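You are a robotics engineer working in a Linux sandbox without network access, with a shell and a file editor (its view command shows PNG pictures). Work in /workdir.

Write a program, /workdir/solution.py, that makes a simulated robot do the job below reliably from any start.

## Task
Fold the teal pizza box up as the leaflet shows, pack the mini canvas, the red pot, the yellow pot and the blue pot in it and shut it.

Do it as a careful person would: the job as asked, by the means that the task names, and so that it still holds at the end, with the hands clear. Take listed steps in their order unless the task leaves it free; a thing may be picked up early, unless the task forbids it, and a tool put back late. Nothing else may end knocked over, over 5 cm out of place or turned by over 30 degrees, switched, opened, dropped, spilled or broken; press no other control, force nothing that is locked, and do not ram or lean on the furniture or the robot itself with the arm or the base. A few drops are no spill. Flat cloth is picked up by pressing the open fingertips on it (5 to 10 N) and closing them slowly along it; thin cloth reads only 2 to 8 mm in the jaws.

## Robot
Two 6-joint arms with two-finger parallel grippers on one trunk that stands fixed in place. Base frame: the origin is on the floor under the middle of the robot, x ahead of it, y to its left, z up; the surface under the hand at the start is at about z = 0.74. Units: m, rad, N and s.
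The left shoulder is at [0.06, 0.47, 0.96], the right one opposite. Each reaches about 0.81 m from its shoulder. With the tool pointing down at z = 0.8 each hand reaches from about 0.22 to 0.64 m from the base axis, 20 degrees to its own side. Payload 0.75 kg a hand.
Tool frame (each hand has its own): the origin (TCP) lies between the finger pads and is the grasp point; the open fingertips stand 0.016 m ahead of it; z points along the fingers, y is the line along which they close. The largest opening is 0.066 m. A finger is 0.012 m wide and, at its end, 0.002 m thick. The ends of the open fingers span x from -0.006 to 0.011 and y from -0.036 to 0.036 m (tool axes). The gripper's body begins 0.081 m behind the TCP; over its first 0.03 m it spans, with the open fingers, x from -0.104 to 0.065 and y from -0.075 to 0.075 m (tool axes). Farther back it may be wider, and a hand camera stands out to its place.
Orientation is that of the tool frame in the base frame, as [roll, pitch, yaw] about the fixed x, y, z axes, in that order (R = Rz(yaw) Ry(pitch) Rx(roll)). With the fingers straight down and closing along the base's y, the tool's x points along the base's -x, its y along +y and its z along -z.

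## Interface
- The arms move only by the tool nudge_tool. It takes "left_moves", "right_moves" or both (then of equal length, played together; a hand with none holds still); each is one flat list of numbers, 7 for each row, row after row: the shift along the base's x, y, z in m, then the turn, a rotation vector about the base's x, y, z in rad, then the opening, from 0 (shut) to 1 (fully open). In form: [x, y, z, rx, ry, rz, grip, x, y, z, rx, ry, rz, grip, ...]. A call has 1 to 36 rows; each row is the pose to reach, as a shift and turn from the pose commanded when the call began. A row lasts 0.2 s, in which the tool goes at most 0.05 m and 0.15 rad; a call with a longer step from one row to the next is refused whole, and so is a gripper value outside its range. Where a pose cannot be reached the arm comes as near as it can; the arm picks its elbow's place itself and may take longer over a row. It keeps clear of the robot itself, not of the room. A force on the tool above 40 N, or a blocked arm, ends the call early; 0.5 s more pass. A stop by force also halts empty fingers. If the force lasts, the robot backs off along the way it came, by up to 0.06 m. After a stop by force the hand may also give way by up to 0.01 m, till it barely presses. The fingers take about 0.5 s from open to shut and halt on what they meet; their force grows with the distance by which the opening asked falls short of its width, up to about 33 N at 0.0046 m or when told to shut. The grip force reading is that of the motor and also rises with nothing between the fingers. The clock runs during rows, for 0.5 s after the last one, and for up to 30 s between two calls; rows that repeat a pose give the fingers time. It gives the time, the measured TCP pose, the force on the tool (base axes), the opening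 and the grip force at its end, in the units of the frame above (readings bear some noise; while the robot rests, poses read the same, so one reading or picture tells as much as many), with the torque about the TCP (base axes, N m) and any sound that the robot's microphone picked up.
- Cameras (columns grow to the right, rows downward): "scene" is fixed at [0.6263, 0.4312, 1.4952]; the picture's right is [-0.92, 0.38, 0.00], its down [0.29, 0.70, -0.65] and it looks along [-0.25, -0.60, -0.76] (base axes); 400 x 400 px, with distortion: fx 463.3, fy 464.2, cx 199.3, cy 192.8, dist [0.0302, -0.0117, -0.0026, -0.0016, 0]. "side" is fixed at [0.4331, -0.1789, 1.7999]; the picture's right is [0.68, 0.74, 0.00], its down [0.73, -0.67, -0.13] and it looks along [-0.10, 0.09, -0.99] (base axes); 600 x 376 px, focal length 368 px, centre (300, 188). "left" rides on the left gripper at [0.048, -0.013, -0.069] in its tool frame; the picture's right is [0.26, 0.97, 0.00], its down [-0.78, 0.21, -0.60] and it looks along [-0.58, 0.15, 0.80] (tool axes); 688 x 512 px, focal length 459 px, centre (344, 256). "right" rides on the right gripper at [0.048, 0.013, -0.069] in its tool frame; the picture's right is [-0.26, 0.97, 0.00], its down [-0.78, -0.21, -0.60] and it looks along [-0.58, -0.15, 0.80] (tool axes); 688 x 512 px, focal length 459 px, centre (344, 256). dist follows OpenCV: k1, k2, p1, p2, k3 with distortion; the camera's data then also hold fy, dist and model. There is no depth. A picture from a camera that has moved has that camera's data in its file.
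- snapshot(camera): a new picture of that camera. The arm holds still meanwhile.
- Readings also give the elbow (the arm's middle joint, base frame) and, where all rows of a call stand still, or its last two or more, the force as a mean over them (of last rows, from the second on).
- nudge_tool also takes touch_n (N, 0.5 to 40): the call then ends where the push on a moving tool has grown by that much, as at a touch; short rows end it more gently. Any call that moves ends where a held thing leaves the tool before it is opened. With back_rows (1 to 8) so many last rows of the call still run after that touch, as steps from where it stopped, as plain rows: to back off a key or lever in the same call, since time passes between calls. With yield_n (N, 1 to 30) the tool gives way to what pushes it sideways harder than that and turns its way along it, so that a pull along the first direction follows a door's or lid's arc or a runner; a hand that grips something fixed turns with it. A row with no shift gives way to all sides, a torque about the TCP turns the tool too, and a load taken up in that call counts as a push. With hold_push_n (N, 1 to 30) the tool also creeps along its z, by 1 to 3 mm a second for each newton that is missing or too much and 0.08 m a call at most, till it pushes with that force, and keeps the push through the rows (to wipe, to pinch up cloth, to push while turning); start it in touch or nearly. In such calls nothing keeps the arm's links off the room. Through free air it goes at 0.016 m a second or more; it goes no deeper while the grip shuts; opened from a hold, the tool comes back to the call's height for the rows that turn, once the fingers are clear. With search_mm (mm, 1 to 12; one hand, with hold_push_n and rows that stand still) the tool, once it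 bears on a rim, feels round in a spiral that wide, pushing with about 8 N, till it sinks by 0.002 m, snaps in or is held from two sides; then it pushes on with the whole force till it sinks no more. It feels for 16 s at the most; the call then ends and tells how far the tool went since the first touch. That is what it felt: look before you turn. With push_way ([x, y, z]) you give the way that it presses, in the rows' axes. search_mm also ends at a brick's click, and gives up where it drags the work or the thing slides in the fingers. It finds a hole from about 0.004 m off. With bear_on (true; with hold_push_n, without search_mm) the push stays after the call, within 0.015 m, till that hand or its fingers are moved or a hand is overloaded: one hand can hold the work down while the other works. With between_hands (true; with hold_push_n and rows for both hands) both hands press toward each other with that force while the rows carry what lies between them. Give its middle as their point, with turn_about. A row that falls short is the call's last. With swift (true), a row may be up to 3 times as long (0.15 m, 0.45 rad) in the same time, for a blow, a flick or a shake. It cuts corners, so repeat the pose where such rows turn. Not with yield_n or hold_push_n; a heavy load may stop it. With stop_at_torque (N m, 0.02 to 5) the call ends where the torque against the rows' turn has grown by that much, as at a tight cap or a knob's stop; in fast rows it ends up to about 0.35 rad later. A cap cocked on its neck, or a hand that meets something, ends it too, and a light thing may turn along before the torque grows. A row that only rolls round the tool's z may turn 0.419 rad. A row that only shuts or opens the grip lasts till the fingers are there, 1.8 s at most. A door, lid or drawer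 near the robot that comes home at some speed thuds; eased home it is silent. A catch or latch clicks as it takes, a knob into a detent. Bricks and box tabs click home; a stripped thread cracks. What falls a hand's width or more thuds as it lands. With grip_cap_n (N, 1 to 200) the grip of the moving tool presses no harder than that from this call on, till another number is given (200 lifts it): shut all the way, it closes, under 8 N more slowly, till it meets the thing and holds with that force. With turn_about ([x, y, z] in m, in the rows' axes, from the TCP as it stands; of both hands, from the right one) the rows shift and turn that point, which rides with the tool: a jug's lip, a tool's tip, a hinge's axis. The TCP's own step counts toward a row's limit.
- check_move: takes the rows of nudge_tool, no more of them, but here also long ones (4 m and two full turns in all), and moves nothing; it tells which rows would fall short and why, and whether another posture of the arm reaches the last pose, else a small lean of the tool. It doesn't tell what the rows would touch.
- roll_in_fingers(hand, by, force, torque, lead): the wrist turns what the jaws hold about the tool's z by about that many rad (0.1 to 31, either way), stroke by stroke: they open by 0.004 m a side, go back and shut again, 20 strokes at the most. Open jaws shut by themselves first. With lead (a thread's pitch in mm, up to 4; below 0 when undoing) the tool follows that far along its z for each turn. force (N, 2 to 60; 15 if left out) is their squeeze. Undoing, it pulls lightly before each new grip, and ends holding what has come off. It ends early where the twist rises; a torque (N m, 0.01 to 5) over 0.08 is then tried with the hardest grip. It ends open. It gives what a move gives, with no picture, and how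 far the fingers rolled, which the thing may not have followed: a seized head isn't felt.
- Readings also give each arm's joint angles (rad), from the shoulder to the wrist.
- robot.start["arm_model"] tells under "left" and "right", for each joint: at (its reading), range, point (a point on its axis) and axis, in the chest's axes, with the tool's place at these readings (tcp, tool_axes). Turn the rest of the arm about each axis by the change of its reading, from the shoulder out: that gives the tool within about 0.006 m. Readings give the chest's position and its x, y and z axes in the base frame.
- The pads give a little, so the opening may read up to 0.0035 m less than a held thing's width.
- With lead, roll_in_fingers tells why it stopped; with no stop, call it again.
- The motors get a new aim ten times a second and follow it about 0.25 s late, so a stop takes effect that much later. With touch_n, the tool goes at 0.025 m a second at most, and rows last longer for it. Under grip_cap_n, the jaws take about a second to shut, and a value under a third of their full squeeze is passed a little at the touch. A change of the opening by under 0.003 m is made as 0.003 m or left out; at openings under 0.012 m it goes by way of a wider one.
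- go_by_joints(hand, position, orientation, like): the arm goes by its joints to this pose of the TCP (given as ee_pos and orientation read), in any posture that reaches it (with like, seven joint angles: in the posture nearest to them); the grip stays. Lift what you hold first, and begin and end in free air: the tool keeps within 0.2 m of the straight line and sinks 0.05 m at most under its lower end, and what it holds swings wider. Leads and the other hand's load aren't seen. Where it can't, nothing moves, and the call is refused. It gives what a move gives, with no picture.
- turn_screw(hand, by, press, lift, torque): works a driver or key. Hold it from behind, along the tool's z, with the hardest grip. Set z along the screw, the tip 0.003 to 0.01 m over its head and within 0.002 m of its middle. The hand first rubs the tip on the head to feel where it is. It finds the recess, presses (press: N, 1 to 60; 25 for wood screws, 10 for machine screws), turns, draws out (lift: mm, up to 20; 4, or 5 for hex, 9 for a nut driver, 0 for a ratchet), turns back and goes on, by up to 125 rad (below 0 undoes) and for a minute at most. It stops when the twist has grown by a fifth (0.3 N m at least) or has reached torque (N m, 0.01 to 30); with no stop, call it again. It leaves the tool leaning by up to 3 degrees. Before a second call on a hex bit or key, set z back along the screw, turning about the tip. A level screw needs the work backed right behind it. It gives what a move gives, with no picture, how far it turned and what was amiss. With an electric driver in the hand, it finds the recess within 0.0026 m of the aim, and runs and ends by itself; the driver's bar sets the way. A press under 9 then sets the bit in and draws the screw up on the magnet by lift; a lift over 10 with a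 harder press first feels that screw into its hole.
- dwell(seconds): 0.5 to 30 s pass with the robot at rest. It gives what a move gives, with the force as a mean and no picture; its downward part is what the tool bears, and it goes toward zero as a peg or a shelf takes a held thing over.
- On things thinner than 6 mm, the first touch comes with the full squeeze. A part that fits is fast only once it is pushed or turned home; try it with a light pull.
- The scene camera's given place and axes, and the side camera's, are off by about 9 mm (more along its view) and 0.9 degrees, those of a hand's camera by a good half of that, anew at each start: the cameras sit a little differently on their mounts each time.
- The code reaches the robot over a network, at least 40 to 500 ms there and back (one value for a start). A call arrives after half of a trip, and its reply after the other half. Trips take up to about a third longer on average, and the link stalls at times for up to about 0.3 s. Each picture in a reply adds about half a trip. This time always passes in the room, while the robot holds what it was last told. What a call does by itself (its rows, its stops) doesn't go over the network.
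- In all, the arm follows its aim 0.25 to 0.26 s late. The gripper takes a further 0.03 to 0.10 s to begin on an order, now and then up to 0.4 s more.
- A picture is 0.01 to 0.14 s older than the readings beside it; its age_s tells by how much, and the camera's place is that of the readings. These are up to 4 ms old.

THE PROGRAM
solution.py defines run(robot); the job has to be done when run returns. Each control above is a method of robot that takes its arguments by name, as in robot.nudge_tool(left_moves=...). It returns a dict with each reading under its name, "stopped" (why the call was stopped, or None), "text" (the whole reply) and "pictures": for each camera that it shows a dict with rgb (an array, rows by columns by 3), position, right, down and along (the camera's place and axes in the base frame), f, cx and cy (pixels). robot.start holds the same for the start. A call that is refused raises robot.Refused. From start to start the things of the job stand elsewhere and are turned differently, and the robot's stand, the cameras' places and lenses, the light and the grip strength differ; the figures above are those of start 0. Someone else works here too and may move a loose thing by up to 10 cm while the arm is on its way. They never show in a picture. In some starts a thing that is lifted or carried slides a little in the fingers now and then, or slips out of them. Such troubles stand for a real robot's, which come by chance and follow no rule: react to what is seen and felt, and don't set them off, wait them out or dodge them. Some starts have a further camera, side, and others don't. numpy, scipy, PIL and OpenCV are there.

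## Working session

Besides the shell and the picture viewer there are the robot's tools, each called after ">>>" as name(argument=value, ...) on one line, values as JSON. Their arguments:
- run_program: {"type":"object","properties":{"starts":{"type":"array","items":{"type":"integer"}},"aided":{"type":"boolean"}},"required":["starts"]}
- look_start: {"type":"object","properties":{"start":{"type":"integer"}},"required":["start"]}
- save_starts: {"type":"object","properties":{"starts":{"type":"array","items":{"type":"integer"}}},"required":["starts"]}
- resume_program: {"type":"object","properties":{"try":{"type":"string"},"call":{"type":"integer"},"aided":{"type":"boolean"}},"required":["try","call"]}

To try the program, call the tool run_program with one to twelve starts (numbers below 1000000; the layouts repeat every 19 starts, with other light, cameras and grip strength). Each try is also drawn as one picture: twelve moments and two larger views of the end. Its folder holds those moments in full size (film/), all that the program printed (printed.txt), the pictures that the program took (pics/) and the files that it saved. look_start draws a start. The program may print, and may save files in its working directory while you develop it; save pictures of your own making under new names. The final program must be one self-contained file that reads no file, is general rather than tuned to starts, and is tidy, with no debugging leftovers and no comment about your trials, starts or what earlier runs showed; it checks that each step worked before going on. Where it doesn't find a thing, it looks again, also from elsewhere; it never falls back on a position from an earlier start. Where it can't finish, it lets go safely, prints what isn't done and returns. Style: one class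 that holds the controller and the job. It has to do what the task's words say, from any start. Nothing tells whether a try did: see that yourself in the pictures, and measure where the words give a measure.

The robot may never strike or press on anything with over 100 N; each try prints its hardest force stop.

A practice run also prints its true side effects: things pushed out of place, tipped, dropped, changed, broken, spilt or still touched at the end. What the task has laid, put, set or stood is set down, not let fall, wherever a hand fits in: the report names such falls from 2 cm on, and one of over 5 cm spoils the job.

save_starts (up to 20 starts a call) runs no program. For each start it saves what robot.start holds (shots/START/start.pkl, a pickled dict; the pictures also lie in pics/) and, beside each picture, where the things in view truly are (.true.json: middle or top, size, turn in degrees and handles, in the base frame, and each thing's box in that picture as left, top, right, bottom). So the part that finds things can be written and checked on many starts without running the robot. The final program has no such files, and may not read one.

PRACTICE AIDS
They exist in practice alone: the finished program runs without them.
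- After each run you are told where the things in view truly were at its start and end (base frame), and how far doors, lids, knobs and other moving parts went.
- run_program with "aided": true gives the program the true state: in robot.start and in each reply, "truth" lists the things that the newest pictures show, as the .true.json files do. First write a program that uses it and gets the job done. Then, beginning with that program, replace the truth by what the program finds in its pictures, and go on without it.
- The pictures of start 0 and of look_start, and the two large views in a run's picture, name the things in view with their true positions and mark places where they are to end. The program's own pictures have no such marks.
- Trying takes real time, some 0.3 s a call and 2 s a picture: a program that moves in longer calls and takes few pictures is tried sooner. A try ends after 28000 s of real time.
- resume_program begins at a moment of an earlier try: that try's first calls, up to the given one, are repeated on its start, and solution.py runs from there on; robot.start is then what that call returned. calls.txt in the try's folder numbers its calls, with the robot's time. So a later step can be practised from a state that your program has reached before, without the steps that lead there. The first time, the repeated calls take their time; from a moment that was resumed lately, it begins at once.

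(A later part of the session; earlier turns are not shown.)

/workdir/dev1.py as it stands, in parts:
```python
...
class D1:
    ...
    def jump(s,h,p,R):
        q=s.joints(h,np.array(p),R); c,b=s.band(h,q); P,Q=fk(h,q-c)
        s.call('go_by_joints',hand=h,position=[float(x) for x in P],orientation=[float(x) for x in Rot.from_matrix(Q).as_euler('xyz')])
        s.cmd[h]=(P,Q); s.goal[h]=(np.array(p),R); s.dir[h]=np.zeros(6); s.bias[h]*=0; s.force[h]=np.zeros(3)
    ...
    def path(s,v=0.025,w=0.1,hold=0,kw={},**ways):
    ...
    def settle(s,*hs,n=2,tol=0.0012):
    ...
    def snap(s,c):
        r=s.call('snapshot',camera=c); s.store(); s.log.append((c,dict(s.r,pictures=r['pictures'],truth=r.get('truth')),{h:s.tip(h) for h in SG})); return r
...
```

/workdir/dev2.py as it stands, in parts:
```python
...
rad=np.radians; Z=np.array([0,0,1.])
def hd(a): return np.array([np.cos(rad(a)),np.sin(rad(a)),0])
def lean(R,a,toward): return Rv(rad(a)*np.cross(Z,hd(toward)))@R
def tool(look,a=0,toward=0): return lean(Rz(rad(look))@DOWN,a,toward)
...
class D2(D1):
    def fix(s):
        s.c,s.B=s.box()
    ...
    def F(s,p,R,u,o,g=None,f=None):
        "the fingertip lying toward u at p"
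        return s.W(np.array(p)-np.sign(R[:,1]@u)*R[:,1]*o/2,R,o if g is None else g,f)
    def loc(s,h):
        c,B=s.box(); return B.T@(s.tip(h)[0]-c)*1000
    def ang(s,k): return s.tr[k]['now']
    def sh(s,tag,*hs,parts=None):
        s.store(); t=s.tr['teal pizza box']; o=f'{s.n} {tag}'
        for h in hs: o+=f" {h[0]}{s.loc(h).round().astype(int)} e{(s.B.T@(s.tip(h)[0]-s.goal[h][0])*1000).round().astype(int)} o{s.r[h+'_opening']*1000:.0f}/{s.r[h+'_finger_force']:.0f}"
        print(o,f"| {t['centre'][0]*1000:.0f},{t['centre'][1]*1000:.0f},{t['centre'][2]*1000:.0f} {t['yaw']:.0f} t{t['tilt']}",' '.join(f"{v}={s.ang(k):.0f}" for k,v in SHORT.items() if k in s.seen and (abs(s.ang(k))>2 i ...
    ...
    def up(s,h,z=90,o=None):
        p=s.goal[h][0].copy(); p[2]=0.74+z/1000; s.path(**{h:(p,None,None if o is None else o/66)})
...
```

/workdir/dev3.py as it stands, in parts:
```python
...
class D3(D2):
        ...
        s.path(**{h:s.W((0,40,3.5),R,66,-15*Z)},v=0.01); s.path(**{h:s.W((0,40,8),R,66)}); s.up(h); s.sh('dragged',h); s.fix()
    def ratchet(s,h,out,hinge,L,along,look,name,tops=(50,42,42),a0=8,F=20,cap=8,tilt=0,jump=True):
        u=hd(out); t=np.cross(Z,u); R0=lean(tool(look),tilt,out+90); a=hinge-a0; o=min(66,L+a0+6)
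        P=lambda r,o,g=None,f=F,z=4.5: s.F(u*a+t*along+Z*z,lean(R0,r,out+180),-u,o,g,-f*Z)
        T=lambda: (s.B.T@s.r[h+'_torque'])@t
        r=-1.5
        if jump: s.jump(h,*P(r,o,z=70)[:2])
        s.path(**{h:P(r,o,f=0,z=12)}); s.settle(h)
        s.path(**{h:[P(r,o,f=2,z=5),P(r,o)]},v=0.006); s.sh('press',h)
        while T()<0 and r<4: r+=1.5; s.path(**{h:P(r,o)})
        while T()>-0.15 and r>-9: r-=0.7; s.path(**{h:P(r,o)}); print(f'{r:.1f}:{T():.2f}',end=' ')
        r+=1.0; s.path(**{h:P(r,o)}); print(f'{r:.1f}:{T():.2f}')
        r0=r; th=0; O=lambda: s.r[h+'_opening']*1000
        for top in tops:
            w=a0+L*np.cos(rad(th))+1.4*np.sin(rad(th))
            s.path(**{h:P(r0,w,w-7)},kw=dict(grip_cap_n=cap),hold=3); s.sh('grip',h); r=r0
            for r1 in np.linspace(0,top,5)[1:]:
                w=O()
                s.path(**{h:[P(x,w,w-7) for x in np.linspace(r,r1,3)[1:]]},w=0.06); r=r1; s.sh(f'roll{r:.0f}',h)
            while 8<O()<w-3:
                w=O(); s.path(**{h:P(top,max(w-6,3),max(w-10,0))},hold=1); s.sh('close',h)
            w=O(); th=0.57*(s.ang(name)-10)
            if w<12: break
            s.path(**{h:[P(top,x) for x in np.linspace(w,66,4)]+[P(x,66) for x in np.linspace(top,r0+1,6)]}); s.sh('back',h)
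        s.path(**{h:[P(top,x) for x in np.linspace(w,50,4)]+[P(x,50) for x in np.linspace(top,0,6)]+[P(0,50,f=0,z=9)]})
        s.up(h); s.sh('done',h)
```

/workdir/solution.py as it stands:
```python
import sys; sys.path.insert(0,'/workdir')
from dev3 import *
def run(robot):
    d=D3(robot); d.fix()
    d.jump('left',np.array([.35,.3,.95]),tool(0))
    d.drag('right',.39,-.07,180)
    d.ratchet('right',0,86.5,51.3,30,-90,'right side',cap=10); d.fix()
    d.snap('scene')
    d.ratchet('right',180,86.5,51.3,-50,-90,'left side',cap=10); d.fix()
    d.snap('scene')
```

>>> run_program(starts=[17], aided=true)

```text
start 17: the program ran to its end; ended at 60 s after 45 calls; force stops 2, the hardest at 42 N; side effects: none; picture: runs/025_start17/film.png
truly, at the start (base frame, m): teal pizza box middle [0.408, -0.032, 0.741], turned 177.0 degrees; mini canvas middle [0.551, 0.341, 0.749], turned -136.0 degrees; teal pizza box inside top [0.408, -0.034, 0.743], turned 177.0 degrees; red pot middle [0.433, 0.311, 0.75], turned -96.0 degrees; yellow pot middle [0.379, 0.222, 0.75], turned -60.0 degrees; blue pot middle [0.285, 0.218, 0.75], turned -122.0 degrees; teal pizza box right side middle [0.296, -0.026, 0.741], turned to 0.0 degrees (shut 90.0, open 0.0); teal pizza box right back ear middle [0.289, -0.142, 0.741], turned to 0.0 degrees (shut 90.0, open 0.0); teal pizza box right front ear middle [0.303, 0.091, 0.741], turned to -0.0 degrees (shut 90.0, open 0.0); teal pizza box back wall middle [0.401, -0.15, 0.741], turned to -0.0 degrees (shut 90.0, open 0.0); teal pizza box front wall middle [0.415, 0.085, 0.741], turned to -0.0 degrees (shut 90.0, open 0.0); teal pizza box wall top middle [0.416, 0.113, 0.741], turned to -0.0 degrees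 (shut 90.0, open 0.0); teal pizza box inner wall middle [0.418, 0.142, 0.741], turned to 0.0 degrees (shut 90.0, open 0.0); teal pizza box right lid wing middle [0.292, -0.259, 0.741], turned to 0.0 degrees (shut 90.0, open 0.0); teal pizza box left side middle [0.52, -0.039, 0.741], turned to 0.0 degrees (shut 90.0, open 0.0); teal pizza box lid middle [0.394, -0.261, 0.741], turned to 0.0 degrees (shut 90.0, open 0.0)
truly, at the end (base frame, m): teal pizza box middle [0.4, -0.064, 0.741], turned 176.0 degrees; mini canvas middle [0.551, 0.341, 0.749], turned -136.0 degrees; teal pizza box inside top [0.4, -0.066, 0.743], turned 176.0 degrees; red pot middle [0.433, 0.311, 0.75], turned -96.0 degrees; yellow pot middle [0.379, 0.222, 0.75], turned -60.0 degrees; blue pot middle [0.285, 0.218, 0.75], turned -122.0 degrees; teal pizza box left side middle [0.512, -0.072, 0.741], turned to -0.0 degrees (shut 90.0, open 0.0); teal pizza box left back ear middle [0.503, -0.188, 0.742], turned to 0.3 degrees (shut 90.0, open 0.0); teal pizza box back wall middle [0.392, -0.181, 0.742], turned to 0.1 degrees (shut 90.0, open 0.0); teal pizza box left front ear middle [0.52, 0.045, 0.742], turned to 0.4 degrees (shut 90.0, open 0.0); teal pizza box front wall middle [0.408, 0.053, 0.742], turned to 0.5 degrees (shut 90.0, open 0.0); teal pizza box left lid wing middle [0.485, -0.303, 0.742], turned to 0.0 degrees (shut 90.0, open 0.0); teal pizza box wall top middle [0.41, 0.082, 0.742], turned to -0.1 degrees (shut 90.0, open 0.0); teal pizza box lid middle [0.383, -0.293, 0.742], turned to -0.2 degrees (shut 90.0, open 0.0); teal pizza box right side middle [0.288, -0.056, 0.742], turned to 0.5 degrees (shut 90.0, open 0.0); teal pizza box right back ear middle [0.28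, -0.172, 0.742], turned to 0.5 degrees (shut 90.0, open 0.0)
truly, parts that move: teal pizza box right side turns from 90 (shut) to 0 (open) degrees: 0 at the start, 0 to 0.5 on the way, 0.5 at the end; teal pizza box right back ear turns from 90 (shut) to 0 (open) degrees: 0 at the start, 0 to 0.5 on the way, 0.5 at the end; teal pizza box right front ear turns from 90 (shut) to 0 (open) degrees: -0 at the start, -0 to 0.6 on the way, 0.6 at the end; teal pizza box back wall turns from 90 (shut) to 0 (open) degrees: -0 at the start, -0 to 0.2 on the way, 0.1 at the end; teal pizza box front wall turns from 90 (shut) to 0 (open) degrees: -0 at the start, -0 to 0.7 on the way, 0.5 at the end; teal pizza box wall top turns from 90 (shut) to 0 (open) degrees: -0 at the start, -0.1 to -0 on the way, -0.1 at the end; teal pizza box inner wall turns from 90 (shut) to 0 (open) degrees: 0 at the start, 0 to 0 on the way, -0 at the end; teal pizza box right lid wing turns from 90 (shut) to 0 (open) degrees: 0 at the start, 0 to 0 on the way, 0 at the end
5 hold r[-1 39  4] e[-1 -1  0] o66/0 | 408,-32,741 177 t0 
[-2.5, -2.3, 17.7] [-0.14, -0.36, -0.02]
8 dragged r[-4 45 90] e[-1  2  0] o66/0 | 389,-67,741 178 t0 
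11 press r[111  31   3] e[0 1 0] o66/0 | 389,-67,741 178 t0 
-2.2:0.38 -2.9:0.29 -3.6:-0.63 -2.6:0.78
16 grip r[107  31   4] e[0 1 0] o59/9 | 388,-67,741 178 t0 
17 roll12 r[103  32  10] e[-3  2 -1] o51/0 | 388,-67,741 178 t0 
18 roll25 r[97 33 13] e[-4  3 -2] o43/0 | 388,-67,741 178 t0 
19 roll38 r[92 33 14] e[-2  3 -4] o36/0 | 388,-67,741 178 t0 
20 roll50 r[86 33 15] e[-3  3 -4] o28/0 | 388,-67,741 178 t0 
21 close r[82 32  9] e[-2  3 -4] o14/0 | 388,-68,741 178 t0 
!! stopped in row 2 (right hand): the force on the tool passed its limit at 40 N (the readings are from after the stop); the commanded pose is now the measured one []
22 close r[80 32  9] e[-1  3  1] o10/0 | 388,-68,741 178 t0 
23 close r[77 32  4] e[-2  3 -2] o0/21 | 388,-68,741 178 t0 
!! stopped in row 3 (right hand): the force on the tool passed its limit at 42 N (the readings are from after the stop); the commanded pose is now the measured one []
25 done r[114  31  94] e[-2 -4  4] o50/0 | 402,-62,741 178 t0 
31 press r[-111   47    2] e[ 0 -2 -1] o65/0 | 402,-63,741 178 t0 
-2.2:0.07 -2.9:-0.70 -1.9:0.58
35 grip r[-108   48    2] e[ 0 -1 -1] o59/8 | 402,-63,741 178 t0 
36 roll12 r[-107   47    8] e[ 5  2 -3] o58/8 | 399,-63,741 176 t0 Ls=15
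37 roll25 r[-101   48   13] e[ 8  3 -4] o50/0 | 399,-63,741 176 t0 
38 roll38 r[-94  49  15] e[ 9  3 -5] o41/0 | 399,-63,741 176 t0 
39 roll50 r[-89  48  16] e[ 7  2 -4] o34/0 | 399,-63,741 176 t0 
40 close r[-85  49  10] e[ 7  3 -5] o21/0 | 399,-63,741 176 t0 
41 close r[-80  48   6] e[ 7  2 -4] o8/0 | 400,-63,741 176 t0 
42 close r[-77  47   3] e[ 6  2 -2] o0/0 | 400,-64,741 176 t0 
44 done r[-108   45   89] e[-1  1 -1] o50/0 | 400,-64,741 176 t0
```

```bash
cd /workdir; python3 - <<'E'
s=open('solution.py').read()
s='''import sys; sys.path.insert(0,'/workdir')
from dev3 import *
def trial(s,h,out,hinge,L,along,look,name,a0=8,F=20,cap=10,short=7,back=1.0,wrate=.06,inw=0,jump=False,steps=(12,),r=-1.5):
    s.fix(); u=hd(out); t=np.cross(Z,u); R0=tool(look); a=hinge-a0; o=min(66,L+a0+6)
    P=lambda r,o,g=None,f=F,z=4.5,e=0: s.F(u*a+t*along+Z*z,lean(R0,r,out+180),-u,o,g,-f*Z-e*u)
    T=lambda: (s.B.T@s.r[h+'_torque'])@t
    def st():
        p,R=s.tip(h); y=s.B.T@R[:,1]; y*=np.sign(y@u); w=s.r[h+'_opening']*1000; c=s.loc(h); Fm=s.B.T@s.r[h+'_wrist_force']
        return f"[r{np.degrees(np.arcsin(y[2])):.1f} in{(c-y*w/2)@u:.0f} out{(c+y*w/2)@u:.0f},{(c+y*w/2)[2]:.1f} g{s.r[h+'_finger_force']:.0f} F{Fm@u:.0f},{Fm[2]:.0f} T{T():.1f} A{s.ang(name):.1f}]"
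    if jump: s.jump(h,*P(r,o,z=70)[:2])
    s.path(**{h:P(r,o,f=0,z=12)}); s.settle(h)
    s.path(**{h:[P(r,o,f=2,z=5),P(r,o)]},v=0.006)
    while T()<0 and r<4: r+=1.5; s.path(**{h:P(r,o)})
    while T()>-0.15 and r>-9: r-=0.7; s.path(**{h:P(r,o)})
    r+=back; s.path(**{h:P(r,o)}); w=L+a0; o_=f'r0 {r:.1f} '
    s.path(**{h:P(r,w,w-short,e=inw)},kw=dict(grip_cap_n=cap),hold=3); o_+=st()
    for x in steps:
        s.path(**{h:P(r+x,w,w-short,e=inw)},w=wrate); o_+=st()
    s.path(**{h:P(0,w,w-short)}); s.path(**{h:P(0,66,f=0,z=12)})
    print(o_)
def run(robot):
    d=D3(robot,(25,8)); d.fix()
    for A in ((0,86.5,51.3,30,-90,'right side'),(180,86.5,51.3,-50,-90,'left side')):
      for i,kw in enumerate([dict(jump=True,steps=(2,4,8,12)),dict(),dict(inw=5),dict(wrate=.03),dict(cap=16),dict(steps=(3,12)),dict(wrate=.12)]):
        print(kw); trial(d,'right',*A,**kw)
      d.up('right')
'''
open('solution.py','w').write(s)
E
```

```text
(no output)
```

>>> resume_program(try="025_start17", call=8, aided=true)

```text
start 17: the program ran to its end; ended at 193 s after 148 calls; force stops 0; side effects: none; picture: runs/026_start17/film.png
truly, at the start (base frame, m): teal pizza box middle [0.408, -0.032, 0.741], turned 177.0 degrees; mini canvas middle [0.551, 0.341, 0.749], turned -136.0 degrees; teal pizza box inside top [0.408, -0.034, 0.743], turned 177.0 degrees; red pot middle [0.433, 0.311, 0.75], turned -96.0 degrees; yellow pot middle [0.379, 0.222, 0.75], turned -60.0 degrees; blue pot middle [0.285, 0.218, 0.75], turned -122.0 degrees; teal pizza box right side middle [0.296, -0.026, 0.741], turned to 0.0 degrees (shut 90.0, open 0.0); teal pizza box right back ear middle [0.289, -0.142, 0.741], turned to 0.0 degrees (shut 90.0, open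 0.0); teal pizza box right front ear middle [0.303, 0.091, 0.741], turned to -0.0 degrees (shut 90.0, open 0.0); teal pizza box back wall middle [0.401, -0.15, 0.741], turned to -0.0 degrees (shut 90.0, open 0.0); teal pizza box front wall middle [0.415, 0.085, 0.741], turned to -0.0 degrees (shut 90.0, open 0.0); teal pizza box wall top middle [0.416, 0.113, 0.741], turned to -0.0 degrees (shut 90.0, open 0.0); teal pizza box inner wall middle [0.418, 0.142, 0.741], turned to 0.0 degrees (shut 90.0, open 0.0); teal pizza box right lid wing middle [0.292, -0.259, 0.741], turned to 0.0 degrees (shut 90.0, open 0.0); teal pizza box left side middle [0.52, -0.039, 0.741], turned to 0.0 degrees (shut 90.0, open 0.0); teal pizza box lid middle [0.394, -0.261, 0.741], turned to 0.0 degrees (shut 90.0, open 0.0)
truly, at the end (base frame, m): teal pizza box middle [0.364, -0.068, 0.741], turned 172.0 degrees; mini canvas middle [0.551, 0.341, 0.749], turned -136.0 degrees; teal pizza box inside top [0.364, -0.07, 0.743], turned 172.0 degrees; red pot middle [0.433, 0.311, 0.75], turned -96.0 degrees; yellow pot middle [0.379, 0.222, 0.75], turned -60.0 degrees; blue pot middle [0.285, 0.218, 0.75], turned -122.0 degrees; teal pizza box left side middle [0.475, -0.085, 0.742], turned to 1.2 degrees (shut 90.0, open 0.0); teal pizza box left back ear middle [0.458, -0.2, 0.743], turned to 1.0 degrees (shut 90.0, open 0.0); teal pizza box back wall middle [0.347, -0.184, 0.741], turned to 0.0 degrees (shut 90.0, open 0.0); teal pizza box left front ear middle [0.492, 0.032, 0.742], turned to 0.4 degrees (shut 90.0, open 0.0); teal pizza box left lid wing middle [0.431, -0.313, 0.742], turned to 0.0 degrees (shut 90.0, open 0.0); teal pizza box front wall middle [0.381, 0.048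, 0.742], turned to 0.2 degrees (shut 90.0, open 0.0); teal pizza box lid middle [0.33, -0.295, 0.741], turned to -0.0 degrees (shut 90.0, open 0.0); teal pizza box wall top middle [0.385, 0.076, 0.742], turned to -0.0 degrees (shut 90.0, open 0.0); teal pizza box right side middle [0.253, -0.052, 0.742], turned to 0.8 degrees (shut 90.0, open 0.0); teal pizza box right back ear middle [0.236, -0.167, 0.742], turned to 0.2 degrees (shut 90.0, open 0.0)
truly, parts that move: teal pizza box right side turns from 90 (shut) to 0 (open) degrees: 0 at the start, 0 to 13.3 on the way, 0.8 at the end; teal pizza box right back ear turns from 90 (shut) to 0 (open) degrees: 0 at the start, 0 to 0.2 on the way, 0.2 at the end; teal pizza box right front ear turns from 90 (shut) to 0 (open) degrees: -0 at the start, -0 to -0 on the way, -0 at the end; teal pizza box back wall turns from 90 (shut) to 0 (open) degrees: -0 at the start, -0 to 0.2 on the way, 0 at the end; teal pizza box front wall turns from 90 (shut) to 0 (open) degrees: -0 at the start, -0 to 0.5 on the way, 0.2 at the end; teal pizza box wall top turns from 90 (shut) to 0 (open) degrees: -0 at the start, -0 to -0 on the way, -0 at the end; teal pizza box inner wall turns from 90 (shut) to 0 (open) degrees: 0 at the start, 0 to 0 on the way, 0 at the end; teal pizza box right lid wing turns from 90 (shut) to 0 (open) degrees: 0 at the start, 0 to 0.1 on the way, 0.1 at the end
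{'jump': True, 'steps': (2, 4, 8, 12)}
r0 -2.6 [r-2.4 in79 out137,1.6 g8 F3,24 T0.6 A0.3][r-0.7 in78 out136,4.5 g7 F5,23 T0.8 A2.4][r1.4 in78 out136,6.2 g9 F5,23 T0.8 A4.8][r5.0 in78 out136,9.8 g8 F7,23 T0.8 A8.6][r8.6 in78 out136,13.0 g9 F5,23 T0.6 A12.4]
{}
r0 -2.6 [r-2.3 in79 out137,2.5 g8 F1,23 T0.6 A1.3][r8.3 in78 out135,13.2 g8 F8,23 T0.8 A13.1]
{'inw': 5}
r0 -2.6 [r-2.9 in78 out137,1.7 g9 F13,24 T-0.8 A1.0][r5.7 in80 out137,9.7 g9 F12,19 T0.6 A10.6]
{'wrate': 0.03}
r0 -2.6 [r-2.3 in80 out137,1.9 g9 F4,24 T0.6 A1.3][r8.4 in80 out135,13.1 g12 F9,24 T0.8 A12.9]
{'cap': 16}
r0 -1.9 [r-1.5 in80 out137,2.8 g18 F4,22 T0.6 A1.3][r8.7 in80 out136,13.4 g14 F8,22 T0.8 A12.8]
{'steps': (3, 12)}
r0 -2.6 [r-2.4 in79 out137,2.2 g8 F1,22 T0.6 A1.3][r0.5 in79 out136,4.9 g8 F7,22 T0.7 A4.6][r8.6 in79 out135,13.2 g9 F9,23 T0.8 A13.3]
{'wrate': 0.12}
r0 -2.6 [r-2.4 in78 out136,1.9 g8 F2,22 T0.6 A1.1][r8.6 in77 out135,13.3 g9 F8,22 T0.7 A13.3]
{'jump': True, 'steps': (2, 4, 8, 12)}
r0 -1.2 [r-1.5 in79 out137,1.4 g7 F11,11 T0.4 A0.2][r0.2 in79 out137,3.5 g9 F15,10 T0.5 A2.2][r1.7 in80 out138,4.5 g9 F15,11 T0.6 A4.1][r5.2 in79 out137,8.1 g8 F14,12 T0.6 A8.1][r8.5 in79 out129,10.9 g0 F8,13 T0.5 A0.1]
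{}
r0 -1.2 [r-1.3 in80 out138,1.5 g8 F12,10 T0.5 A0.3][r8.9 in79 out136,12.1 g8 F9,11 T0.4 A12.1]
{'inw': 5}
r0 -1.2 [r-3.0 in85 out139,0.7 g4 F11,9 T-0.7 A-0.0][r6.0 in85 out137,8.7 g1 F14,13 T0.6 A8.5]
{'wrate': 0.03}
r0 -1.9 [r-1.9 in80 out138,1.0 g9 F11,12 T0.5 A1.4][r8.3 in80 out136,12.1 g9 F11,14 T0.6 A13.2]
{'cap': 16}
r0 -1.2 [r-1.4 in81 out137,1.8 g9 F10,12 T0.5 A2.3][r8.7 in82 out136,11.2 g7 F12,11 T0.7 A13.5]
{'steps': (3, 12)}
r0 -1.9 [r-1.9 in77 out138,0.9 g9 F11,10 T0.5 A1.7][r0.4 in77 out137,3.7 g8 F12,11 T0.6 A4.4][r8.3 in76 out136,11.8 g9 F10,10 T0.6 A14.0]
{'wrate': 0.12}
r0 -1.2 [r-1.1 in78 out138,2.2 g8 F11,12 T0.6 A1.9][r9.0 in78 out136,12.5 g8 F11,12 T0.7 A13.6]
```

```bash
cd /workdir; python3 - <<'E'
s=open('dev3.py').read()
a=s.index("        r0=r; th=0"); 
s=s[:a]+'''        r0=r; th=0; O=lambda: s.r[h+'_opening']*1000; G=lambda: s.r[h+'_finger_force']
        for k in range(6):
            top=50 if th<20 else last
            w=a0+L*np.cos(rad(th))+1.4*np.sin(rad(th)); g=w-8
            s.path(**{h:P(r0,w,g)},kw=dict(grip_cap_n=cap),hold=3); s.sh('grip',h); r=r0
            for r1 in np.linspace(0,top,6)[1:]:
                w=O()
                if w-8<g-3.2: g=w-8
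                s.path(**{h:[P(x,w,g) for x in np.linspace(r,r1,3)[1:]]},w=0.06); r=r1; s.sh(f'roll{r:.0f}',h)
                if G()<2 and th<25: break
            while th>25 and 8<O()<g+4:
                w=O(); g=max(w-10,0); s.path(**{h:P(top,max(w-8,3),g)},hold=1); s.sh('close',h)
            w=O(); th=max(th,0.57*(s.ang(name)-10))
            if w<12: break
            s.path(**{h:[P(r,x) for x in np.linspace(w,66,4)]+[P(x,66) for x in np.linspace(r,r0,6)]}); s.sh('back',h)
        s.path(**{h:[P(top,x) for x in np.linspace(w,50,4)]+[P(x,50) for x in np.linspace(top,0,6)]+[P(0,50,f=0,z=9)]})
        s.up(h); s.sh('done',h)
'''
s=s.replace("tops=(50,42,42)","last=42")
open('dev3.py','w').write(s)
E
cat > solution.py <<'E'
import sys; sys.path.insert(0,'/workdir')
from dev3 import *
def run(robot):
    d=D3(robot,(25,8)); d.fix()
    d.ratchet('right',0,86.5,51.3,30,-90,'right side',cap=10); d.fix()
    d.snap('scene')
    d.ratchet('right',180,86.5,51.3,-50,-90,'left side',cap=10); d.fix()
    d.snap('scene')
E
```

```text
(no output)
```

>>> resume_program(try="025_start17", call=8, aided=true)

```text
start 17: the program ran to its end; ended at 129 s after 65 calls; force stops 0; side effects: none; picture: runs/027_start17/film.png
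truly, at the start (base frame, m): teal pizza box middle [0.408, -0.032, 0.741], turned 177.0 degrees; mini canvas middle [0.551, 0.341, 0.749], turned -136.0 degrees; teal pizza box inside top [0.408, -0.034, 0.743], turned 177.0 degrees; red pot middle [0.433, 0.311, 0.75], turned -96.0 degrees; yellow pot middle [0.379, 0.222, 0.75], turned -60.0 degrees; blue pot middle [0.285, 0.218, 0.75], turned -122.0 degrees; teal pizza box right side middle [0.296, -0.026, 0.741], turned to 0.0 degrees (shut 90.0, open 0.0); teal pizza box right back ear middle [0.289, -0.142, 0.741], turned to 0.0 degrees (shut 90.0, open 0.0); teal pizza box right front ear middle [0.303, 0.091, 0.741], turned to -0.0 degrees (shut 90.0, open 0.0); teal pizza box back wall middle [0.401, -0.15, 0.741], turned to -0.0 degrees (shut 90.0, open 0.0); teal pizza box front wall middle [0.415, 0.085, 0.741], turned to -0.0 degrees (shut 90.0, open 0.0); teal pizza box wall top middle [0.416, 0.113, 0.741], turned to -0.0 degrees (shut 90.0, open 0.0); teal pizza box inner wall middle [0.418, 0.142, 0.741], turned to 0.0 degrees (shut 90.0, open 0.0); teal pizza box right lid wing middle [0.292, -0.259, 0.741], turned to 0.0 degrees (shut 90.0, open 0.0); teal pizza box left side middle [0.52, -0.039, 0.741], turned to 0.0 degrees (shut 90.0, open 0.0); teal pizza box lid middle [0.394, -0.261, 0.741], turned to 0.0 degrees (shut 90.0, open 0.0)
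truly, at the end (base frame, m): teal pizza box middle [0.386, -0.065, 0.742], turned 176.0 degrees; mini canvas middle [0.551, 0.341, 0.749], turned -136.0 degrees; teal pizza box inside top [0.386, -0.067, 0.743], turned 176.0 degrees; red pot middle [0.433, 0.311, 0.75], turned -96.0 degrees; yellow pot middle [0.379, 0.222, 0.75], turned -60.0 degrees; blue pot middle [0.285, 0.218, 0.75], turned -122.0 degrees; teal pizza box left side middle [0.498, -0.073, 0.742], turned to -0.0 degrees (shut 90.0, open 0.0); teal pizza box left back ear middle [0.489, -0.19, 0.742], turned to 0.3 degrees (shut 90.0, open 0.0); teal pizza box back wall middle [0.377, -0.182, 0.742], turned to 0.0 degrees (shut 90.0, open 0.0); teal pizza box left front ear middle [0.506, 0.044, 0.742], turned to 0.5 degrees (shut 90.0, open 0.0); teal pizza box left lid wing middle [0.471, -0.305, 0.742], turned to 0.0 degrees (shut 90.0, open 0.0); teal pizza box front wall middle [0.395, 0.052, 0.742], turned to 0.6 degrees (shut 90.0, open 0.0); teal pizza box lid middle [0.369, -0.294, 0.742], turned to -0.0 degrees (shut 90.0, open 0.0); teal pizza box wall top middle [0.397, 0.081, 0.742], turned to -0.1 degrees (shut 90.0, open 0.0); teal pizza box right side middle [0.274, -0.057, 0.742], turned to 0.2 degrees (shut 90.0, open 0.0); teal pizza box right back ear middle [0.266, -0.173, 0.742], turned to 0.4 degrees (shut 90.0, open 0.0)
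truly, parts that move: teal pizza box right side turns from 90 (shut) to 0 (open) degrees: 0 at the start, 0 to 12.8 on the way, 0.2 at the end; teal pizza box right back ear turns from 90 (shut) to 0 (open) degrees: 0 at the start, 0 to 0.4 on the way, 0.4 at the end; teal pizza box right front ear turns from 90 (shut) to 0 (open) degrees: -0 at the start, -0 to 0.5 on the way, 0.5 at the end; teal pizza box back wall turns from 90 (shut) to 0 (open) degrees: -0 at the start, -0 to 0.1 on the way, 0 at the end; teal pizza box front wall turns from 90 (shut) to 0 (open) degrees: -0 at the start, -0 to 0.7 on the way, 0.6 at the end; teal pizza box wall top turns from 90 (shut) to 0 (open) degrees: -0 at the start, -0.1 to -0 on the way, -0.1 at the end; teal pizza box inner wall turns from 90 (shut) to 0 (open) degrees: 0 at the start, 0 to 0 on the way, -0 at the end; teal pizza box right lid wing turns from 90 (shut) to 0 (open) degrees: 0 at the start, 0 to 0 on the way, 0 at the end
 roll10 r[107  32   9] e[-4  2 -1] o58/8 | 393,-67,741 178 t0 Rs=13
30 roll20 r[102  33  12] e[-7  2 -2] o50/0 | 393,-67,741 178 t0 
31 back r[112  31   3] e[-5  1  0] o66/1 | 394,-67,741 178 t0 
32 grip r[107  32   3] e[-5  2  0] o58/8 | 393,-67,741 178 t0 
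33 roll10 r[106  32   9] e[-5  2 -1] o58/8 | 393,-67,741 178 t0 Rs=12
34 roll20 r[102  33  12] e[-8  3 -2] o50/0 | 393,-67,741 178 t0 
35 back r[111  32   3] e[-5  2  0] o66/1 | 394,-67,741 178 t0 
36 grip r[108  32   3] e[-4  2  0] o58/9 | 392,-67,741 178 t0 
37 roll10 r[107  33   9] e[-4  3 -1] o57/8 | 392,-67,741 178 t0 Rs=12
38 roll20 r[101  34  12] e[-7  4 -2] o50/0 | 392,-67,741 178 t0 
39 back r[112  31   4] e[-5  1  1] o66/2 | 395,-67,741 178 t0 
41 done r[105  31  89] e[ 0  2 -1] o50/0 | 391,-68,742 178 t0 
45 press r[-111   51    2] e[ 0  1 -2] o65/0 | 391,-68,741 178 t0 
-2.2:-0.57 -1.2:0.56
48 grip r[-108   50    2] e[ 0  1 -2] o60/8 | 391,-69,741 178 t0 
49 roll10 r[-108   50    8] e[ 3  2 -2] o59/8 | 389,-68,741 177 t0 Ls=12
50 roll20 r[-101   52   11] e[ 8  3 -4] o51/0 | 389,-67,741 177 t0 
51 back r[-111   51    2] e[ 6  2 -2] o65/0 | 386,-67,741 177 t0 
52 grip r[-108   50    3] e[ 3  1 -1] o59/8 | 389,-67,741 177 t0 
53 roll10 r[-106   51    7] e[ 4  2 -3] o59/9 | 389,-67,741 177 t0 Ls=12
54 roll20 r[-103   51   11] e[ 7  3 -3] o51/0 | 389,-67,741 176 t0 
55 back r[-112   49    2] e[ 6  1 -2] o66/0 | 387,-66,741 176 t0 
56 grip r[-109   49    2] e[ 3  2 -2] o59/8 | 389,-67,741 176 t0 
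57 roll10 r[-107   50    8] e[ 4  2 -2] o58/8 | 389,-66,741 176 t0 Ls=12
58 roll20 r[-102   52   10] e[ 7  4 -4] o50/0 | 389,-66,741 176 t0 
59 back r[-112   50    1] e[ 6  2 -3] o66/0 | 386,-66,741 176 t0 
60 grip r[-108   50    2] e[ 4  1 -2] o58/9 | 389,-66,741 176 t0 
61 roll10 r[-107   50    7] e[ 4  2 -2] o58/8 | 389,-66,741 176 t0 Ls=12
62 roll20 r[-104   51   11] e[ 7  3 -4] o51/0 | 388,-66,741 176 t0 
63 back r[-112   49    2] e[ 6  1 -2] o66/0 | 386,-66,741 176 t0 
64 grip r[-108   50    2] e[ 5  1 -2] o58/9 | 388,-66,741 176 t0 
65 roll10 r[-107   50    7] e[ 5  2 -2] o57/8 | 388,-66,741 176 t0 Ls=11
66 roll20 r[-103   52   11] e[ 7  2 -4] o51/0 | 388,-65,741 176 t0 
67 back r[-112   51    1] e[ 6  2 -3] o66/1 | 386,-65,741 176 t0 
68 grip r[-108   50    2] e[ 5  1 -2] o58/9 | 388,-65,741 176 t0 
69 roll10 r[-104   51    6] e[ 8  1 -3] o51/0 | 388,-65,741 176 t0 
70 back r[-112   50    1] e[ 7  1 -3] o66/0 | 385,-65,741 176 t0 
72 done r[-111   50   89] e[ 0  1 -1] o49/0 | 386,-65,742 176 t0
```

```bash
cd /workdir; cp runs/026_start17/solution.py solution.py; python3 - <<'E'
s=open('solution.py').read()
a=s.index("def run(robot)")
s=s[:a]+'''def run(robot):
    d=D3(robot,(25,8)); d.fix()
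    A=(0,86.5,51.3,30,-90,'right side')
    for i,kw in enumerate([dict(jump=True,steps=(6,10,12,14,16,18,20,22)),dict(cap=16,steps=(6,10,12,14,16,18,20,22))]):
        print(kw); trial(d,'right',*A,**kw)
    d.up('right')
    A=(180,86.5,51.3,-50,-90,'left side')
    for i,kw in enumerate([dict(jump=True,cap=16,steps=(6,12,18,24))]):
        print(kw); trial(d,'right',*A,**kw)
'''
s=s.replace("""A{s.ang(name):.1f}]\"""","""A{s.ang(name):.1f} dz{(c+y*w/2)[2]-1.4-L*np.sin(rad(s.ang(name))):.1f} w{w:.1f}]\\n\"""")
open('solution.py','w').write(s)
E
```

```text
(no output)
```

>>> resume_program(try="025_start17", call=8, aided=true)

```text
start 17: the program ran to its end; ended at 69 s after 50 calls; force stops 0; side effects: none; picture: runs/028_start17/film.png
truly, at the start (base frame, m): teal pizza box middle [0.408, -0.032, 0.741], turned 177.0 degrees; mini canvas middle [0.551, 0.341, 0.749], turned -136.0 degrees; teal pizza box inside top [0.408, -0.034, 0.743], turned 177.0 degrees; red pot middle [0.433, 0.311, 0.75], turned -96.0 degrees; yellow pot middle [0.379, 0.222, 0.75], turned -60.0 degrees; blue pot middle [0.285, 0.218, 0.75], turned -122.0 degrees; teal pizza box right side middle [0.296, -0.026, 0.741], turned to 0.0 degrees (shut 90.0, open 0.0); teal pizza box right back ear middle [0.289, -0.142, 0.741], turned to 0.0 degrees (shut 90.0, open 0.0); teal pizza box right front ear middle [0.303, 0.091, 0.741], turned to -0.0 degrees (shut 90.0, open 0.0); teal pizza box back wall middle [0.401, -0.15, 0.741], turned to -0.0 degrees (shut 90.0, open 0.0); teal pizza box front wall middle [0.415, 0.085, 0.741], turned to -0.0 degrees (shut 90.0, open 0.0); teal pizza box wall top middle [0.416, 0.113, 0.741], turned to -0.0 degrees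 (shut 90.0, open 0.0); teal pizza box inner wall middle [0.418, 0.142, 0.741], turned to 0.0 degrees (shut 90.0, open 0.0); teal pizza box right lid wing middle [0.292, -0.259, 0.741], turned to 0.0 degrees (shut 90.0, open 0.0); teal pizza box left side middle [0.52, -0.039, 0.741], turned to 0.0 degrees (shut 90.0, open 0.0); teal pizza box lid middle [0.394, -0.261, 0.741], turned to 0.0 degrees (shut 90.0, open 0.0)
truly, at the end (base frame, m): teal pizza box middle [0.387, -0.067, 0.742], turned 177.0 degrees; mini canvas middle [0.551, 0.341, 0.749], turned -136.0 degrees; teal pizza box inside top [0.387, -0.068, 0.743], turned 177.0 degrees; red pot middle [0.433, 0.311, 0.75], turned -96.0 degrees; yellow pot middle [0.379, 0.222, 0.75], turned -60.0 degrees; blue pot middle [0.285, 0.218, 0.75], turned -122.0 degrees; teal pizza box left side middle [0.499, -0.073, 0.742], turned to -0.1 degrees (shut 90.0, open 0.0); teal pizza box left back ear middle [0.493, -0.189, 0.742], turned to 1.4 degrees (shut 90.0, open 0.0); teal pizza box back wall middle [0.381, -0.184, 0.742], turned to -0.0 degrees (shut 90.0, open 0.0); teal pizza box left front ear middle [0.505, 0.045, 0.742], turned to 0.3 degrees (shut 90.0, open 0.0); teal pizza box left lid wing middle [0.477, -0.304, 0.742], turned to 0.0 degrees (shut 90.0, open 0.0); teal pizza box front wall middle [0.393, 0.05, 0.742], turned to 0.3 degrees (shut 90.0, open 0.0); teal pizza box lid middle [0.375, -0.296, 0.742], turned to 0.0 degrees (shut 90.0, open 0.0); teal pizza box right side middle [0.275, -0.061, 0.742], turned to 0.2 degrees (shut 90.0, open 0.0); teal pizza box right back ear middle [0.269, -0.177, 0.742], turned to 0.4 degrees (shut 90.0, open 0.0); teal pizza box inner wall middle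 [0.397, 0.108, 0.742], turned to 0.0 degrees (shut 90.0, open 0.0)
truly, parts that move: teal pizza box right side turns from 90 (shut) to 0 (open) degrees: 0 at the start, 0 to 13.8 on the way, 0.2 at the end; teal pizza box right back ear turns from 90 (shut) to 0 (open) degrees: 0 at the start, 0 to 0.4 on the way, 0.4 at the end; teal pizza box right front ear turns from 90 (shut) to 0 (open) degrees: -0 at the start, -0 to -0 on the way, 0 at the end; teal pizza box back wall turns from 90 (shut) to 0 (open) degrees: -0 at the start, -0 to 0.3 on the way, -0 at the end; teal pizza box front wall turns from 90 (shut) to 0 (open) degrees: -0 at the start, -0 to 0.4 on the way, 0.3 at the end; teal pizza box wall top turns from 90 (shut) to 0 (open) degrees: -0 at the start, -0 to -0 on the way, 0 at the end; teal pizza box inner wall turns from 90 (shut) to 0 (open) degrees: 0 at the start, 0 to 0 on the way, 0 at the end; teal pizza box right lid wing turns from 90 (shut) to 0 (open) degrees: 0 at the start, 0 to 0 on the way, 0 at the end
{'jump': True, 'steps': (6, 10, 12, 14, 16, 18, 20, 22)}
r0 -2.6 [r-2.4 in79 out137,1.6 g8 F3,24 T0.6 A0.3 dz-0.1 w58.4]
[r3.4 in78 out136,7.9 g8 F7,22 T0.8 A7.0 dz0.3 w58.1]
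[r6.5 in78 out136,10.7 g9 F8,23 T0.8 A10.3 dz0.1 w57.9]
[r8.3 in78 out135,12.7 g8 F8,23 T0.7 A12.2 dz0.5 w57.8]
[r9.9 in78 out131,14.3 g0 F6,21 T0.5 A0.1 dz12.8 w53.9]
[r11.3 in78 out131,15.6 g0 F7,21 T0.5 A0.1 dz14.1 w53.8]
[r13.3 in78 out130,16.9 g0 F8,23 T0.5 A0.1 dz15.4 w53.4]
[r14.8 in78 out130,18.6 g0 F8,23 T0.5 A0.1 dz17.1 w53.3]
[r16.5 in78 out129,19.7 g0 F10,24 T0.5 A0.1 dz18.2 w53.1]

{'cap': 16, 'steps': (6, 10, 12, 14, 16, 18, 20, 22)}
r0 -2.6 [r-2.1 in80 out137,2.4 g15 F5,23 T0.7 A0.4 dz0.7 w57.6]
[r3.0 in79 out136,7.7 g14 F7,22 T0.7 A6.3 dz0.7 w57.3]
[r6.4 in79 out136,10.8 g14 F8,23 T0.7 A9.9 dz0.6 w57.3]
[r8.1 in79 out135,13.0 g13 F8,24 T0.8 A11.7 dz1.2 w57.0]
[r10.0 in79 out135,14.7 g14 F9,23 T0.8 A13.8 dz1.1 w57.0]
[r11.3 in79 out130,14.9 g0 F6,23 T0.5 A0.1 dz13.5 w51.5]
[r13.2 in79 out129,16.6 g0 F7,24 T0.6 A0.1 dz15.1 w51.4]
[r14.7 in79 out128,17.3 g0 F8,22 T0.5 A0.1 dz15.8 w51.2]
[r16.3 in79 out128,18.9 g0 F8,24 T0.5 A0.1 dz17.4 w51.0]

{'jump': True, 'cap': 16, 'steps': (6, 12, 18, 24)}
r0 -1.2 [r-1.1 in82 out138,1.7 g12 F2,12 T0.3 A1.1 dz-0.6 w56.2]
[r3.7 in81 out137,6.4 g11 F13,10 T0.6 A6.5 dz-0.8 w55.8]
[r8.7 in81 out136,11.7 g11 F12,12 T0.6 A12.0 dz-0.4 w55.7]
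[r14.1 in81 out131,16.4 g0 F11,13 T0.4 A0.1 dz14.9 w51.0]
[r19.6 in82 out129,20.4 g0 F11,13 T0.3 A0.1 dz18.9 w50.7]
```

```bash
cd /workdir; cat runs/015*/solution.py; cat runs/015*/calls.txt | cut -c1-200 | sed -n 8,26p
```

```text
import sys; sys.path.insert(0,'/workdir')
from dev1 import *
def run(robot):
    d=D1(robot,(8,5)); bp=ut.boxpose(ut.truth(17)); c=np.r_[bp[:2],0.74]; B=Rz(bp[2]); a=bp[2]
    W=lambda *p: c+B@np.array(p)/1000
    rad=np.radians
    def P(x,z,roll,o,g=None):
        R=ori(a-rad(90),rad(roll),a); out=np.sign(R[:,1]@B[:,0])*R[:,1]*o/2000
        return (W(x,20,z)+out,R,(o if g is None else g)/66)
    def sh(t):
        d.store(); p,R=d.tip('right'); o=d.r['right_opening']; out=np.sign(R[:,1]@B[:,0])*R[:,1]*o/2
        cc,_=d.box()
        print(d.n,t,'in',(B.T@(p-out-cc)*1000)[::2].round(1),'out',(B.T@(p+out-cc)*1000)[::2].round(1),'o%.1f F%.1f'%(o*1000,d.r['right_finger_force']),'ang',d.tr['right side']['now'],cc[:2],d.r.get('right_wrist_force'))
    for roll,cap,z in ((-2.2,12,-10),(-1.2,12,-10),(-2.2,16,-12),(-3,8,-10)):
        d.path(right=P(77,10,roll,66)); d.settle('right')
        d.path(right=P(77,z,roll,66),v=0.005); sh('press')
        d.path(right=P(80,z,roll,58,52),kw=dict(grip_cap_n=cap),hold=6); sh('cap')
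        for r in (0,2,5,8,11,14,17,20,24,28,32,36,40):
            d.path(right=P(80,z,r,58,52 if r<10 else 46),w=0.05); sh(f'r{r}')
            if d.r['right_finger_force']<2: break
        d.path(right=P(80,6,r,58,52)); d.path(right=P(80,16,r,58,66),kw=dict(grip_cap_n=200)); sh('open')
        if d.tr['right side']['now']>6: break
        c,B=d.box(); a=np.arctan2(B[1,0],B[0,0])
    d.snap('right')
    d.dump()
8 7.7 s nudge_tool
9 9.1 s nudge_tool
10 11.1 s nudge_tool
11 11.8 s nudge_tool
12 12.6 s nudge_tool
13 13.6 s nudge_tool
14 14.5 s nudge_tool
15 16.0 s nudge_tool
16 17.0 s nudge_tool
17 18.6 s nudge_tool
18 19.5 s nudge_tool
19 20.5 s nudge_tool
20 21.4 s nudge_tool
21 22.4 s nudge_tool
22 23.4 s nudge_tool
23 24.6 s nudge_tool
24 25.8 s nudge_tool
25 26.6 s nudge_tool
26 26.6 s snapshot
```

```bash
cd /workdir; cat > solution.py <<'E'
import sys; sys.path.insert(0,'/workdir')
from dev3 import *
def trial(s,h,out,hinge,L,along,look,name,a0=8,F=20,cap=12,short=7,back=1.0,wrate=.06,inw=0,jump=False,steps=(10,14,17,20),r=-1.5,tilt=0,more=0,pre=0,yaw=0):
    s.fix(); u=hd(out); t=np.cross(Z,u); R0=lean(tool(look+yaw),tilt,out+90); a=hinge-a0; o=min(66,L+a0+6); z0=4.5+4.8*abs(np.sin(rad(tilt)))
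    P=lambda r,o,g=None,f=F,z=z0-pre,e=0: s.F(u*a+t*along+Z*z,lean(R0,r,out+180),-u,o,g,-f*Z-e*u)
    T=lambda: (s.B.T@s.r[h+'_torque'])@t
    def st():
        p,R=s.tip(h); y=s.B.T@R[:,1]; y*=np.sign(y@u); w=s.r[h+'_opening']*1000; c=s.loc(h); Fm=s.B.T@s.r[h+'_wrist_force']
        return f"[in{(c-y*w/2)@u:.0f} g{s.r[h+'_finger_force']:.0f} T{T():.2f} A{s.ang(name):.1f}"+(f" dz{(c+y*w/2)[2]-1.4-L*np.sin(rad(s.ang(name))):.1f}]" if s.r[h+'_finger_force']>2 else ']')
    if jump: s.jump(h,*P(r,o,z=70)[:2])
    s.path(**{h:P(r,o,f=0,z=12)}); s.settle(h)
    s.path(**{h:[P(r,o,f=min(F,2),z=z0+.5),P(r,o)]},v=0.006)
    while T()<0 and r<4: r+=1.5; s.path(**{h:P(r,o)})
    while T()>-0.15 and r>-9: r-=0.7; s.path(**{h:P(r,o)})
    r+=back; s.path(**{h:P(r,o)}); w=L+a0; o_=f'r0 {r:.1f} '
    s.path(**{h:P(r,w,w-short,e=inw)},kw=dict(grip_cap_n=cap),hold=3); o_+=st()
    for x in steps:
        short+=more; s.path(**{h:P(r+x,w,w-short,e=inw)},w=wrate); o_+=st()
        if s.r[h+'_finger_force']<2: break
    s.path(**{h:[P(x,w,w-short) for x in np.linspace(r+x,r,4)]}); s.path(**{h:P(0,66,f=0,z=14)})
    print(o_,s.ang(name))
def run(robot):
    d=D3(robot,(25,8)); d.fix()
    A=(0,86.5,51.3,30,-90,'right side')
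    for i,kw in enumerate([dict(jump=True,a0=3),dict(a0=13),dict(tilt=6),dict(tilt=-6),dict(more=3.5),dict(F=0,pre=14.5),dict(back=0.2),dict(inw=-5),dict(yaw=5),dict(cap=200,F=28,short=4)]):
        print(kw); trial(d,'right',*A,**kw)
    d.up('right')
E
```

```text
(no output)
```

>>> resume_program(try="025_start17", call=8, aided=true)

```text
start 17: the program ran to its end; ended at 186 s after 166 calls; force stops 0; side effects: none; picture: runs/029_start17/film.png
truly, at the start (base frame, m): teal pizza box middle [0.408, -0.032, 0.741], turned 177.0 degrees; mini canvas middle [0.551, 0.341, 0.749], turned -136.0 degrees; teal pizza box inside top [0.408, -0.034, 0.743], turned 177.0 degrees; red pot middle [0.433, 0.311, 0.75], turned -96.0 degrees; yellow pot middle [0.379, 0.222, 0.75], turned -60.0 degrees; blue pot middle [0.285, 0.218, 0.75], turned -122.0 degrees; teal pizza box right side middle [0.296, -0.026, 0.741], turned to 0.0 degrees (shut 90.0, open 0.0); teal pizza box right back ear middle [0.289, -0.142, 0.741], turned to 0.0 degrees (shut 90.0, open 0.0); teal pizza box right front ear middle [0.303, 0.091, 0.741], turned to -0.0 degrees (shut 90.0, open 0.0); teal pizza box back wall middle [0.401, -0.15, 0.741], turned to -0.0 degrees (shut 90.0, open 0.0); teal pizza box front wall middle [0.415, 0.085, 0.741], turned to -0.0 degrees (shut 90.0, open 0.0); teal pizza box wall top middle [0.416, 0.113, 0.741], turned to -0.0 degrees (shut 90.0, open 0.0); teal pizza box inner wall middle [0.418, 0.142, 0.741], turned to 0.0 degrees (shut 90.0, open 0.0); teal pizza box right lid wing middle [0.292, -0.259, 0.741], turned to 0.0 degrees (shut 90.0, open 0.0); teal pizza box left side middle [0.52, -0.039, 0.741], turned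 to 0.0 degrees (shut 90.0, open 0.0); teal pizza box lid middle [0.394, -0.261, 0.741], turned to 0.0 degrees (shut 90.0, open 0.0)
truly, at the end (base frame, m): teal pizza box middle [0.362, -0.092, 0.741], turned -178.0 degrees; mini canvas middle [0.551, 0.341, 0.749], turned -136.0 degrees; teal pizza box inside top [0.362, -0.093, 0.743], turned -178.0 degrees; red pot middle [0.433, 0.311, 0.75], turned -96.0 degrees; yellow pot middle [0.379, 0.222, 0.75], turned -60.0 degrees; blue pot middle [0.285, 0.218, 0.75], turned -122.0 degrees; teal pizza box right side middle [0.25, -0.095, 0.742], turned to 0.0 degrees (shut 90.0, open 0.0); teal pizza box right back ear middle [0.254, -0.212, 0.742], turned to 0.3 degrees (shut 90.0, open 0.0); teal pizza box back wall middle [0.366, -0.209, 0.742], turned to 0.0 degrees (shut 90.0, open 0.0); teal pizza box right front ear middle [0.247, 0.022, 0.742], turned to 0.3 degrees (shut 90.0, open 0.0); teal pizza box front wall middle [0.359, 0.026, 0.742], turned to 0.1 degrees (shut 90.0, open 0.0); teal pizza box wall top middle [0.358, 0.055, 0.742], turned to 0.0 degrees (shut 90.0, open 0.0); teal pizza box right lid wing middle [0.267, -0.327, 0.742], turned to 0.0 degrees (shut 90.0, open 0.0); teal pizza box left side middle [0.474, -0.088, 0.742], turned to 0.1 degrees (shut 90.0, open 0.0); teal pizza box inner wall middle [0.357, 0.083, 0.742], turned to 0.0 degrees (shut 90.0, open 0.0); teal pizza box lid middle [0.369, -0.321, 0.742], turned to -0.0 degrees (shut 90.0, open 0.0)
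truly, parts that move: teal pizza box right side turns from 90 (shut) to 0 (open) degrees: 0 at the start, -0.1 to 14.3 on the way, 0 at the end; teal pizza box right back ear turns from 90 (shut) to 0 (open) degrees: 0 at the start, 0 to 0.3 on the way, 0.3 at the end; teal pizza box right front ear turns from 90 (shut) to 0 (open) degrees: -0 at the start, -0 to 0.3 on the way, 0.3 at the end; teal pizza box back wall turns from 90 (shut) to 0 (open) degrees: -0 at the start, -0 to 0.2 on the way, 0 at the end; teal pizza box front wall turns from 90 (shut) to 0 (open) degrees: -0 at the start, -0 to 0.3 on the way, 0.1 at the end; teal pizza box wall top turns from 90 (shut) to 0 (open) degrees: -0 at the start, -0 to -0 on the way, 0 at the end; teal pizza box inner wall turns from 90 (shut) to 0 (open) degrees: 0 at the start, 0 to 0 on the way, 0 at the end; teal pizza box right lid wing turns from 90 (shut) to 0 (open) degrees: 0 at the start, 0 to 0 on the way, 0 at the end
{'jump': True, 'a0': 3}
r0 -2.6 [in84 g11 T0.60 A0.5 dz1.1][in84 g10 T0.69 A9.1 dz1.1][in84 g11 T0.73 A12.6 dz1.1][in84 g0 T0.46 A0.1] -0.1
{'a0': 13}
r0 -2.6 [in76 g12 T0.76 A0.3 dz0.4][in76 g11 T0.80 A10.4 dz0.3][in75 g10 T0.82 A14.3 dz1.4][in75 g0 T0.50 A0.1] -0.1
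{'tilt': 6}
r0 -1.9 [in78 g11 T0.75 A0.4 dz1.6][in79 g0 T0.57 A0.6] -0.1
{'tilt': -6}
!! None ["right hand out of reach, approached as far as the arm can: row 4 (row 4: the arm would meet the robot's body; short by 0.004 m and 0.0 rad)"]
!! None ["right hand out of reach, approached as far as the arm can: row 1 (row 1: the arm would meet the robot's body; short by 0.005 m and 0.0 rad)"]
r0 -8.2 [in80 g12 T0.37 A0.1 dz3.3][in80 g0 T0.32 A0.1] -0.1
{'more': 3.5}
r0 -6.0 [in73 g0 T0.41 A0.0][in73 g0 T0.30 A0.0] 0.0
{'F': 0, 'pre': 14.5}
!! None ["right hand out of reach, approached as far as the arm can: row 1 (row 1: the arm would meet the robot's body; short by 0.006 m and 0.035 rad)"]
!! None ["right hand out of reach, approached as far as the arm can: row 1 (row 1: the arm would meet the robot's body; short by 0.004 m and 0.017 rad)"]
r0 -8.1 [in83 g0 T0.11 A0.0][in83 g0 T0.17 A0.0] 0.0
{'back': 0.2}
!! None ["right hand out of reach, approached as far as the arm can: row 5 (row 5: the arm would meet the robot's body; short by 0.004 m and 0.017 rad)"]
r0 -8.9 [in90 g0 T0.13 A0.0][in86 g0 T0.11 A0.0] 0.0
{'inw': -5}
!! None ["right hand out of reach, approached as far as the arm can: row 4 (row 4: the arm would meet the robot's body; short by 0.004 m and 0.0 rad)"]
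r0 -8.2 [in98 g0 T-0.00 A0.0][in101 g0 T0.12 A0.0] 0.0
{'yaw': 5}
r0 0.3 [in73 g0 T0.06 A0.0][in67 g0 T0.11 A0.0] 0.0
{'cap': 200, 'F': 28, 'short': 4}
!! None ["right hand out of reach, approached as far as the arm can: row 10 (row 10: the arm would meet the robot's body; short by 0.003 m and 0.0 rad)"]
r0 -0.4 [in81 g0 T0.09 A0.0][in72 g0 T0.10 A0.0] 0.0
```

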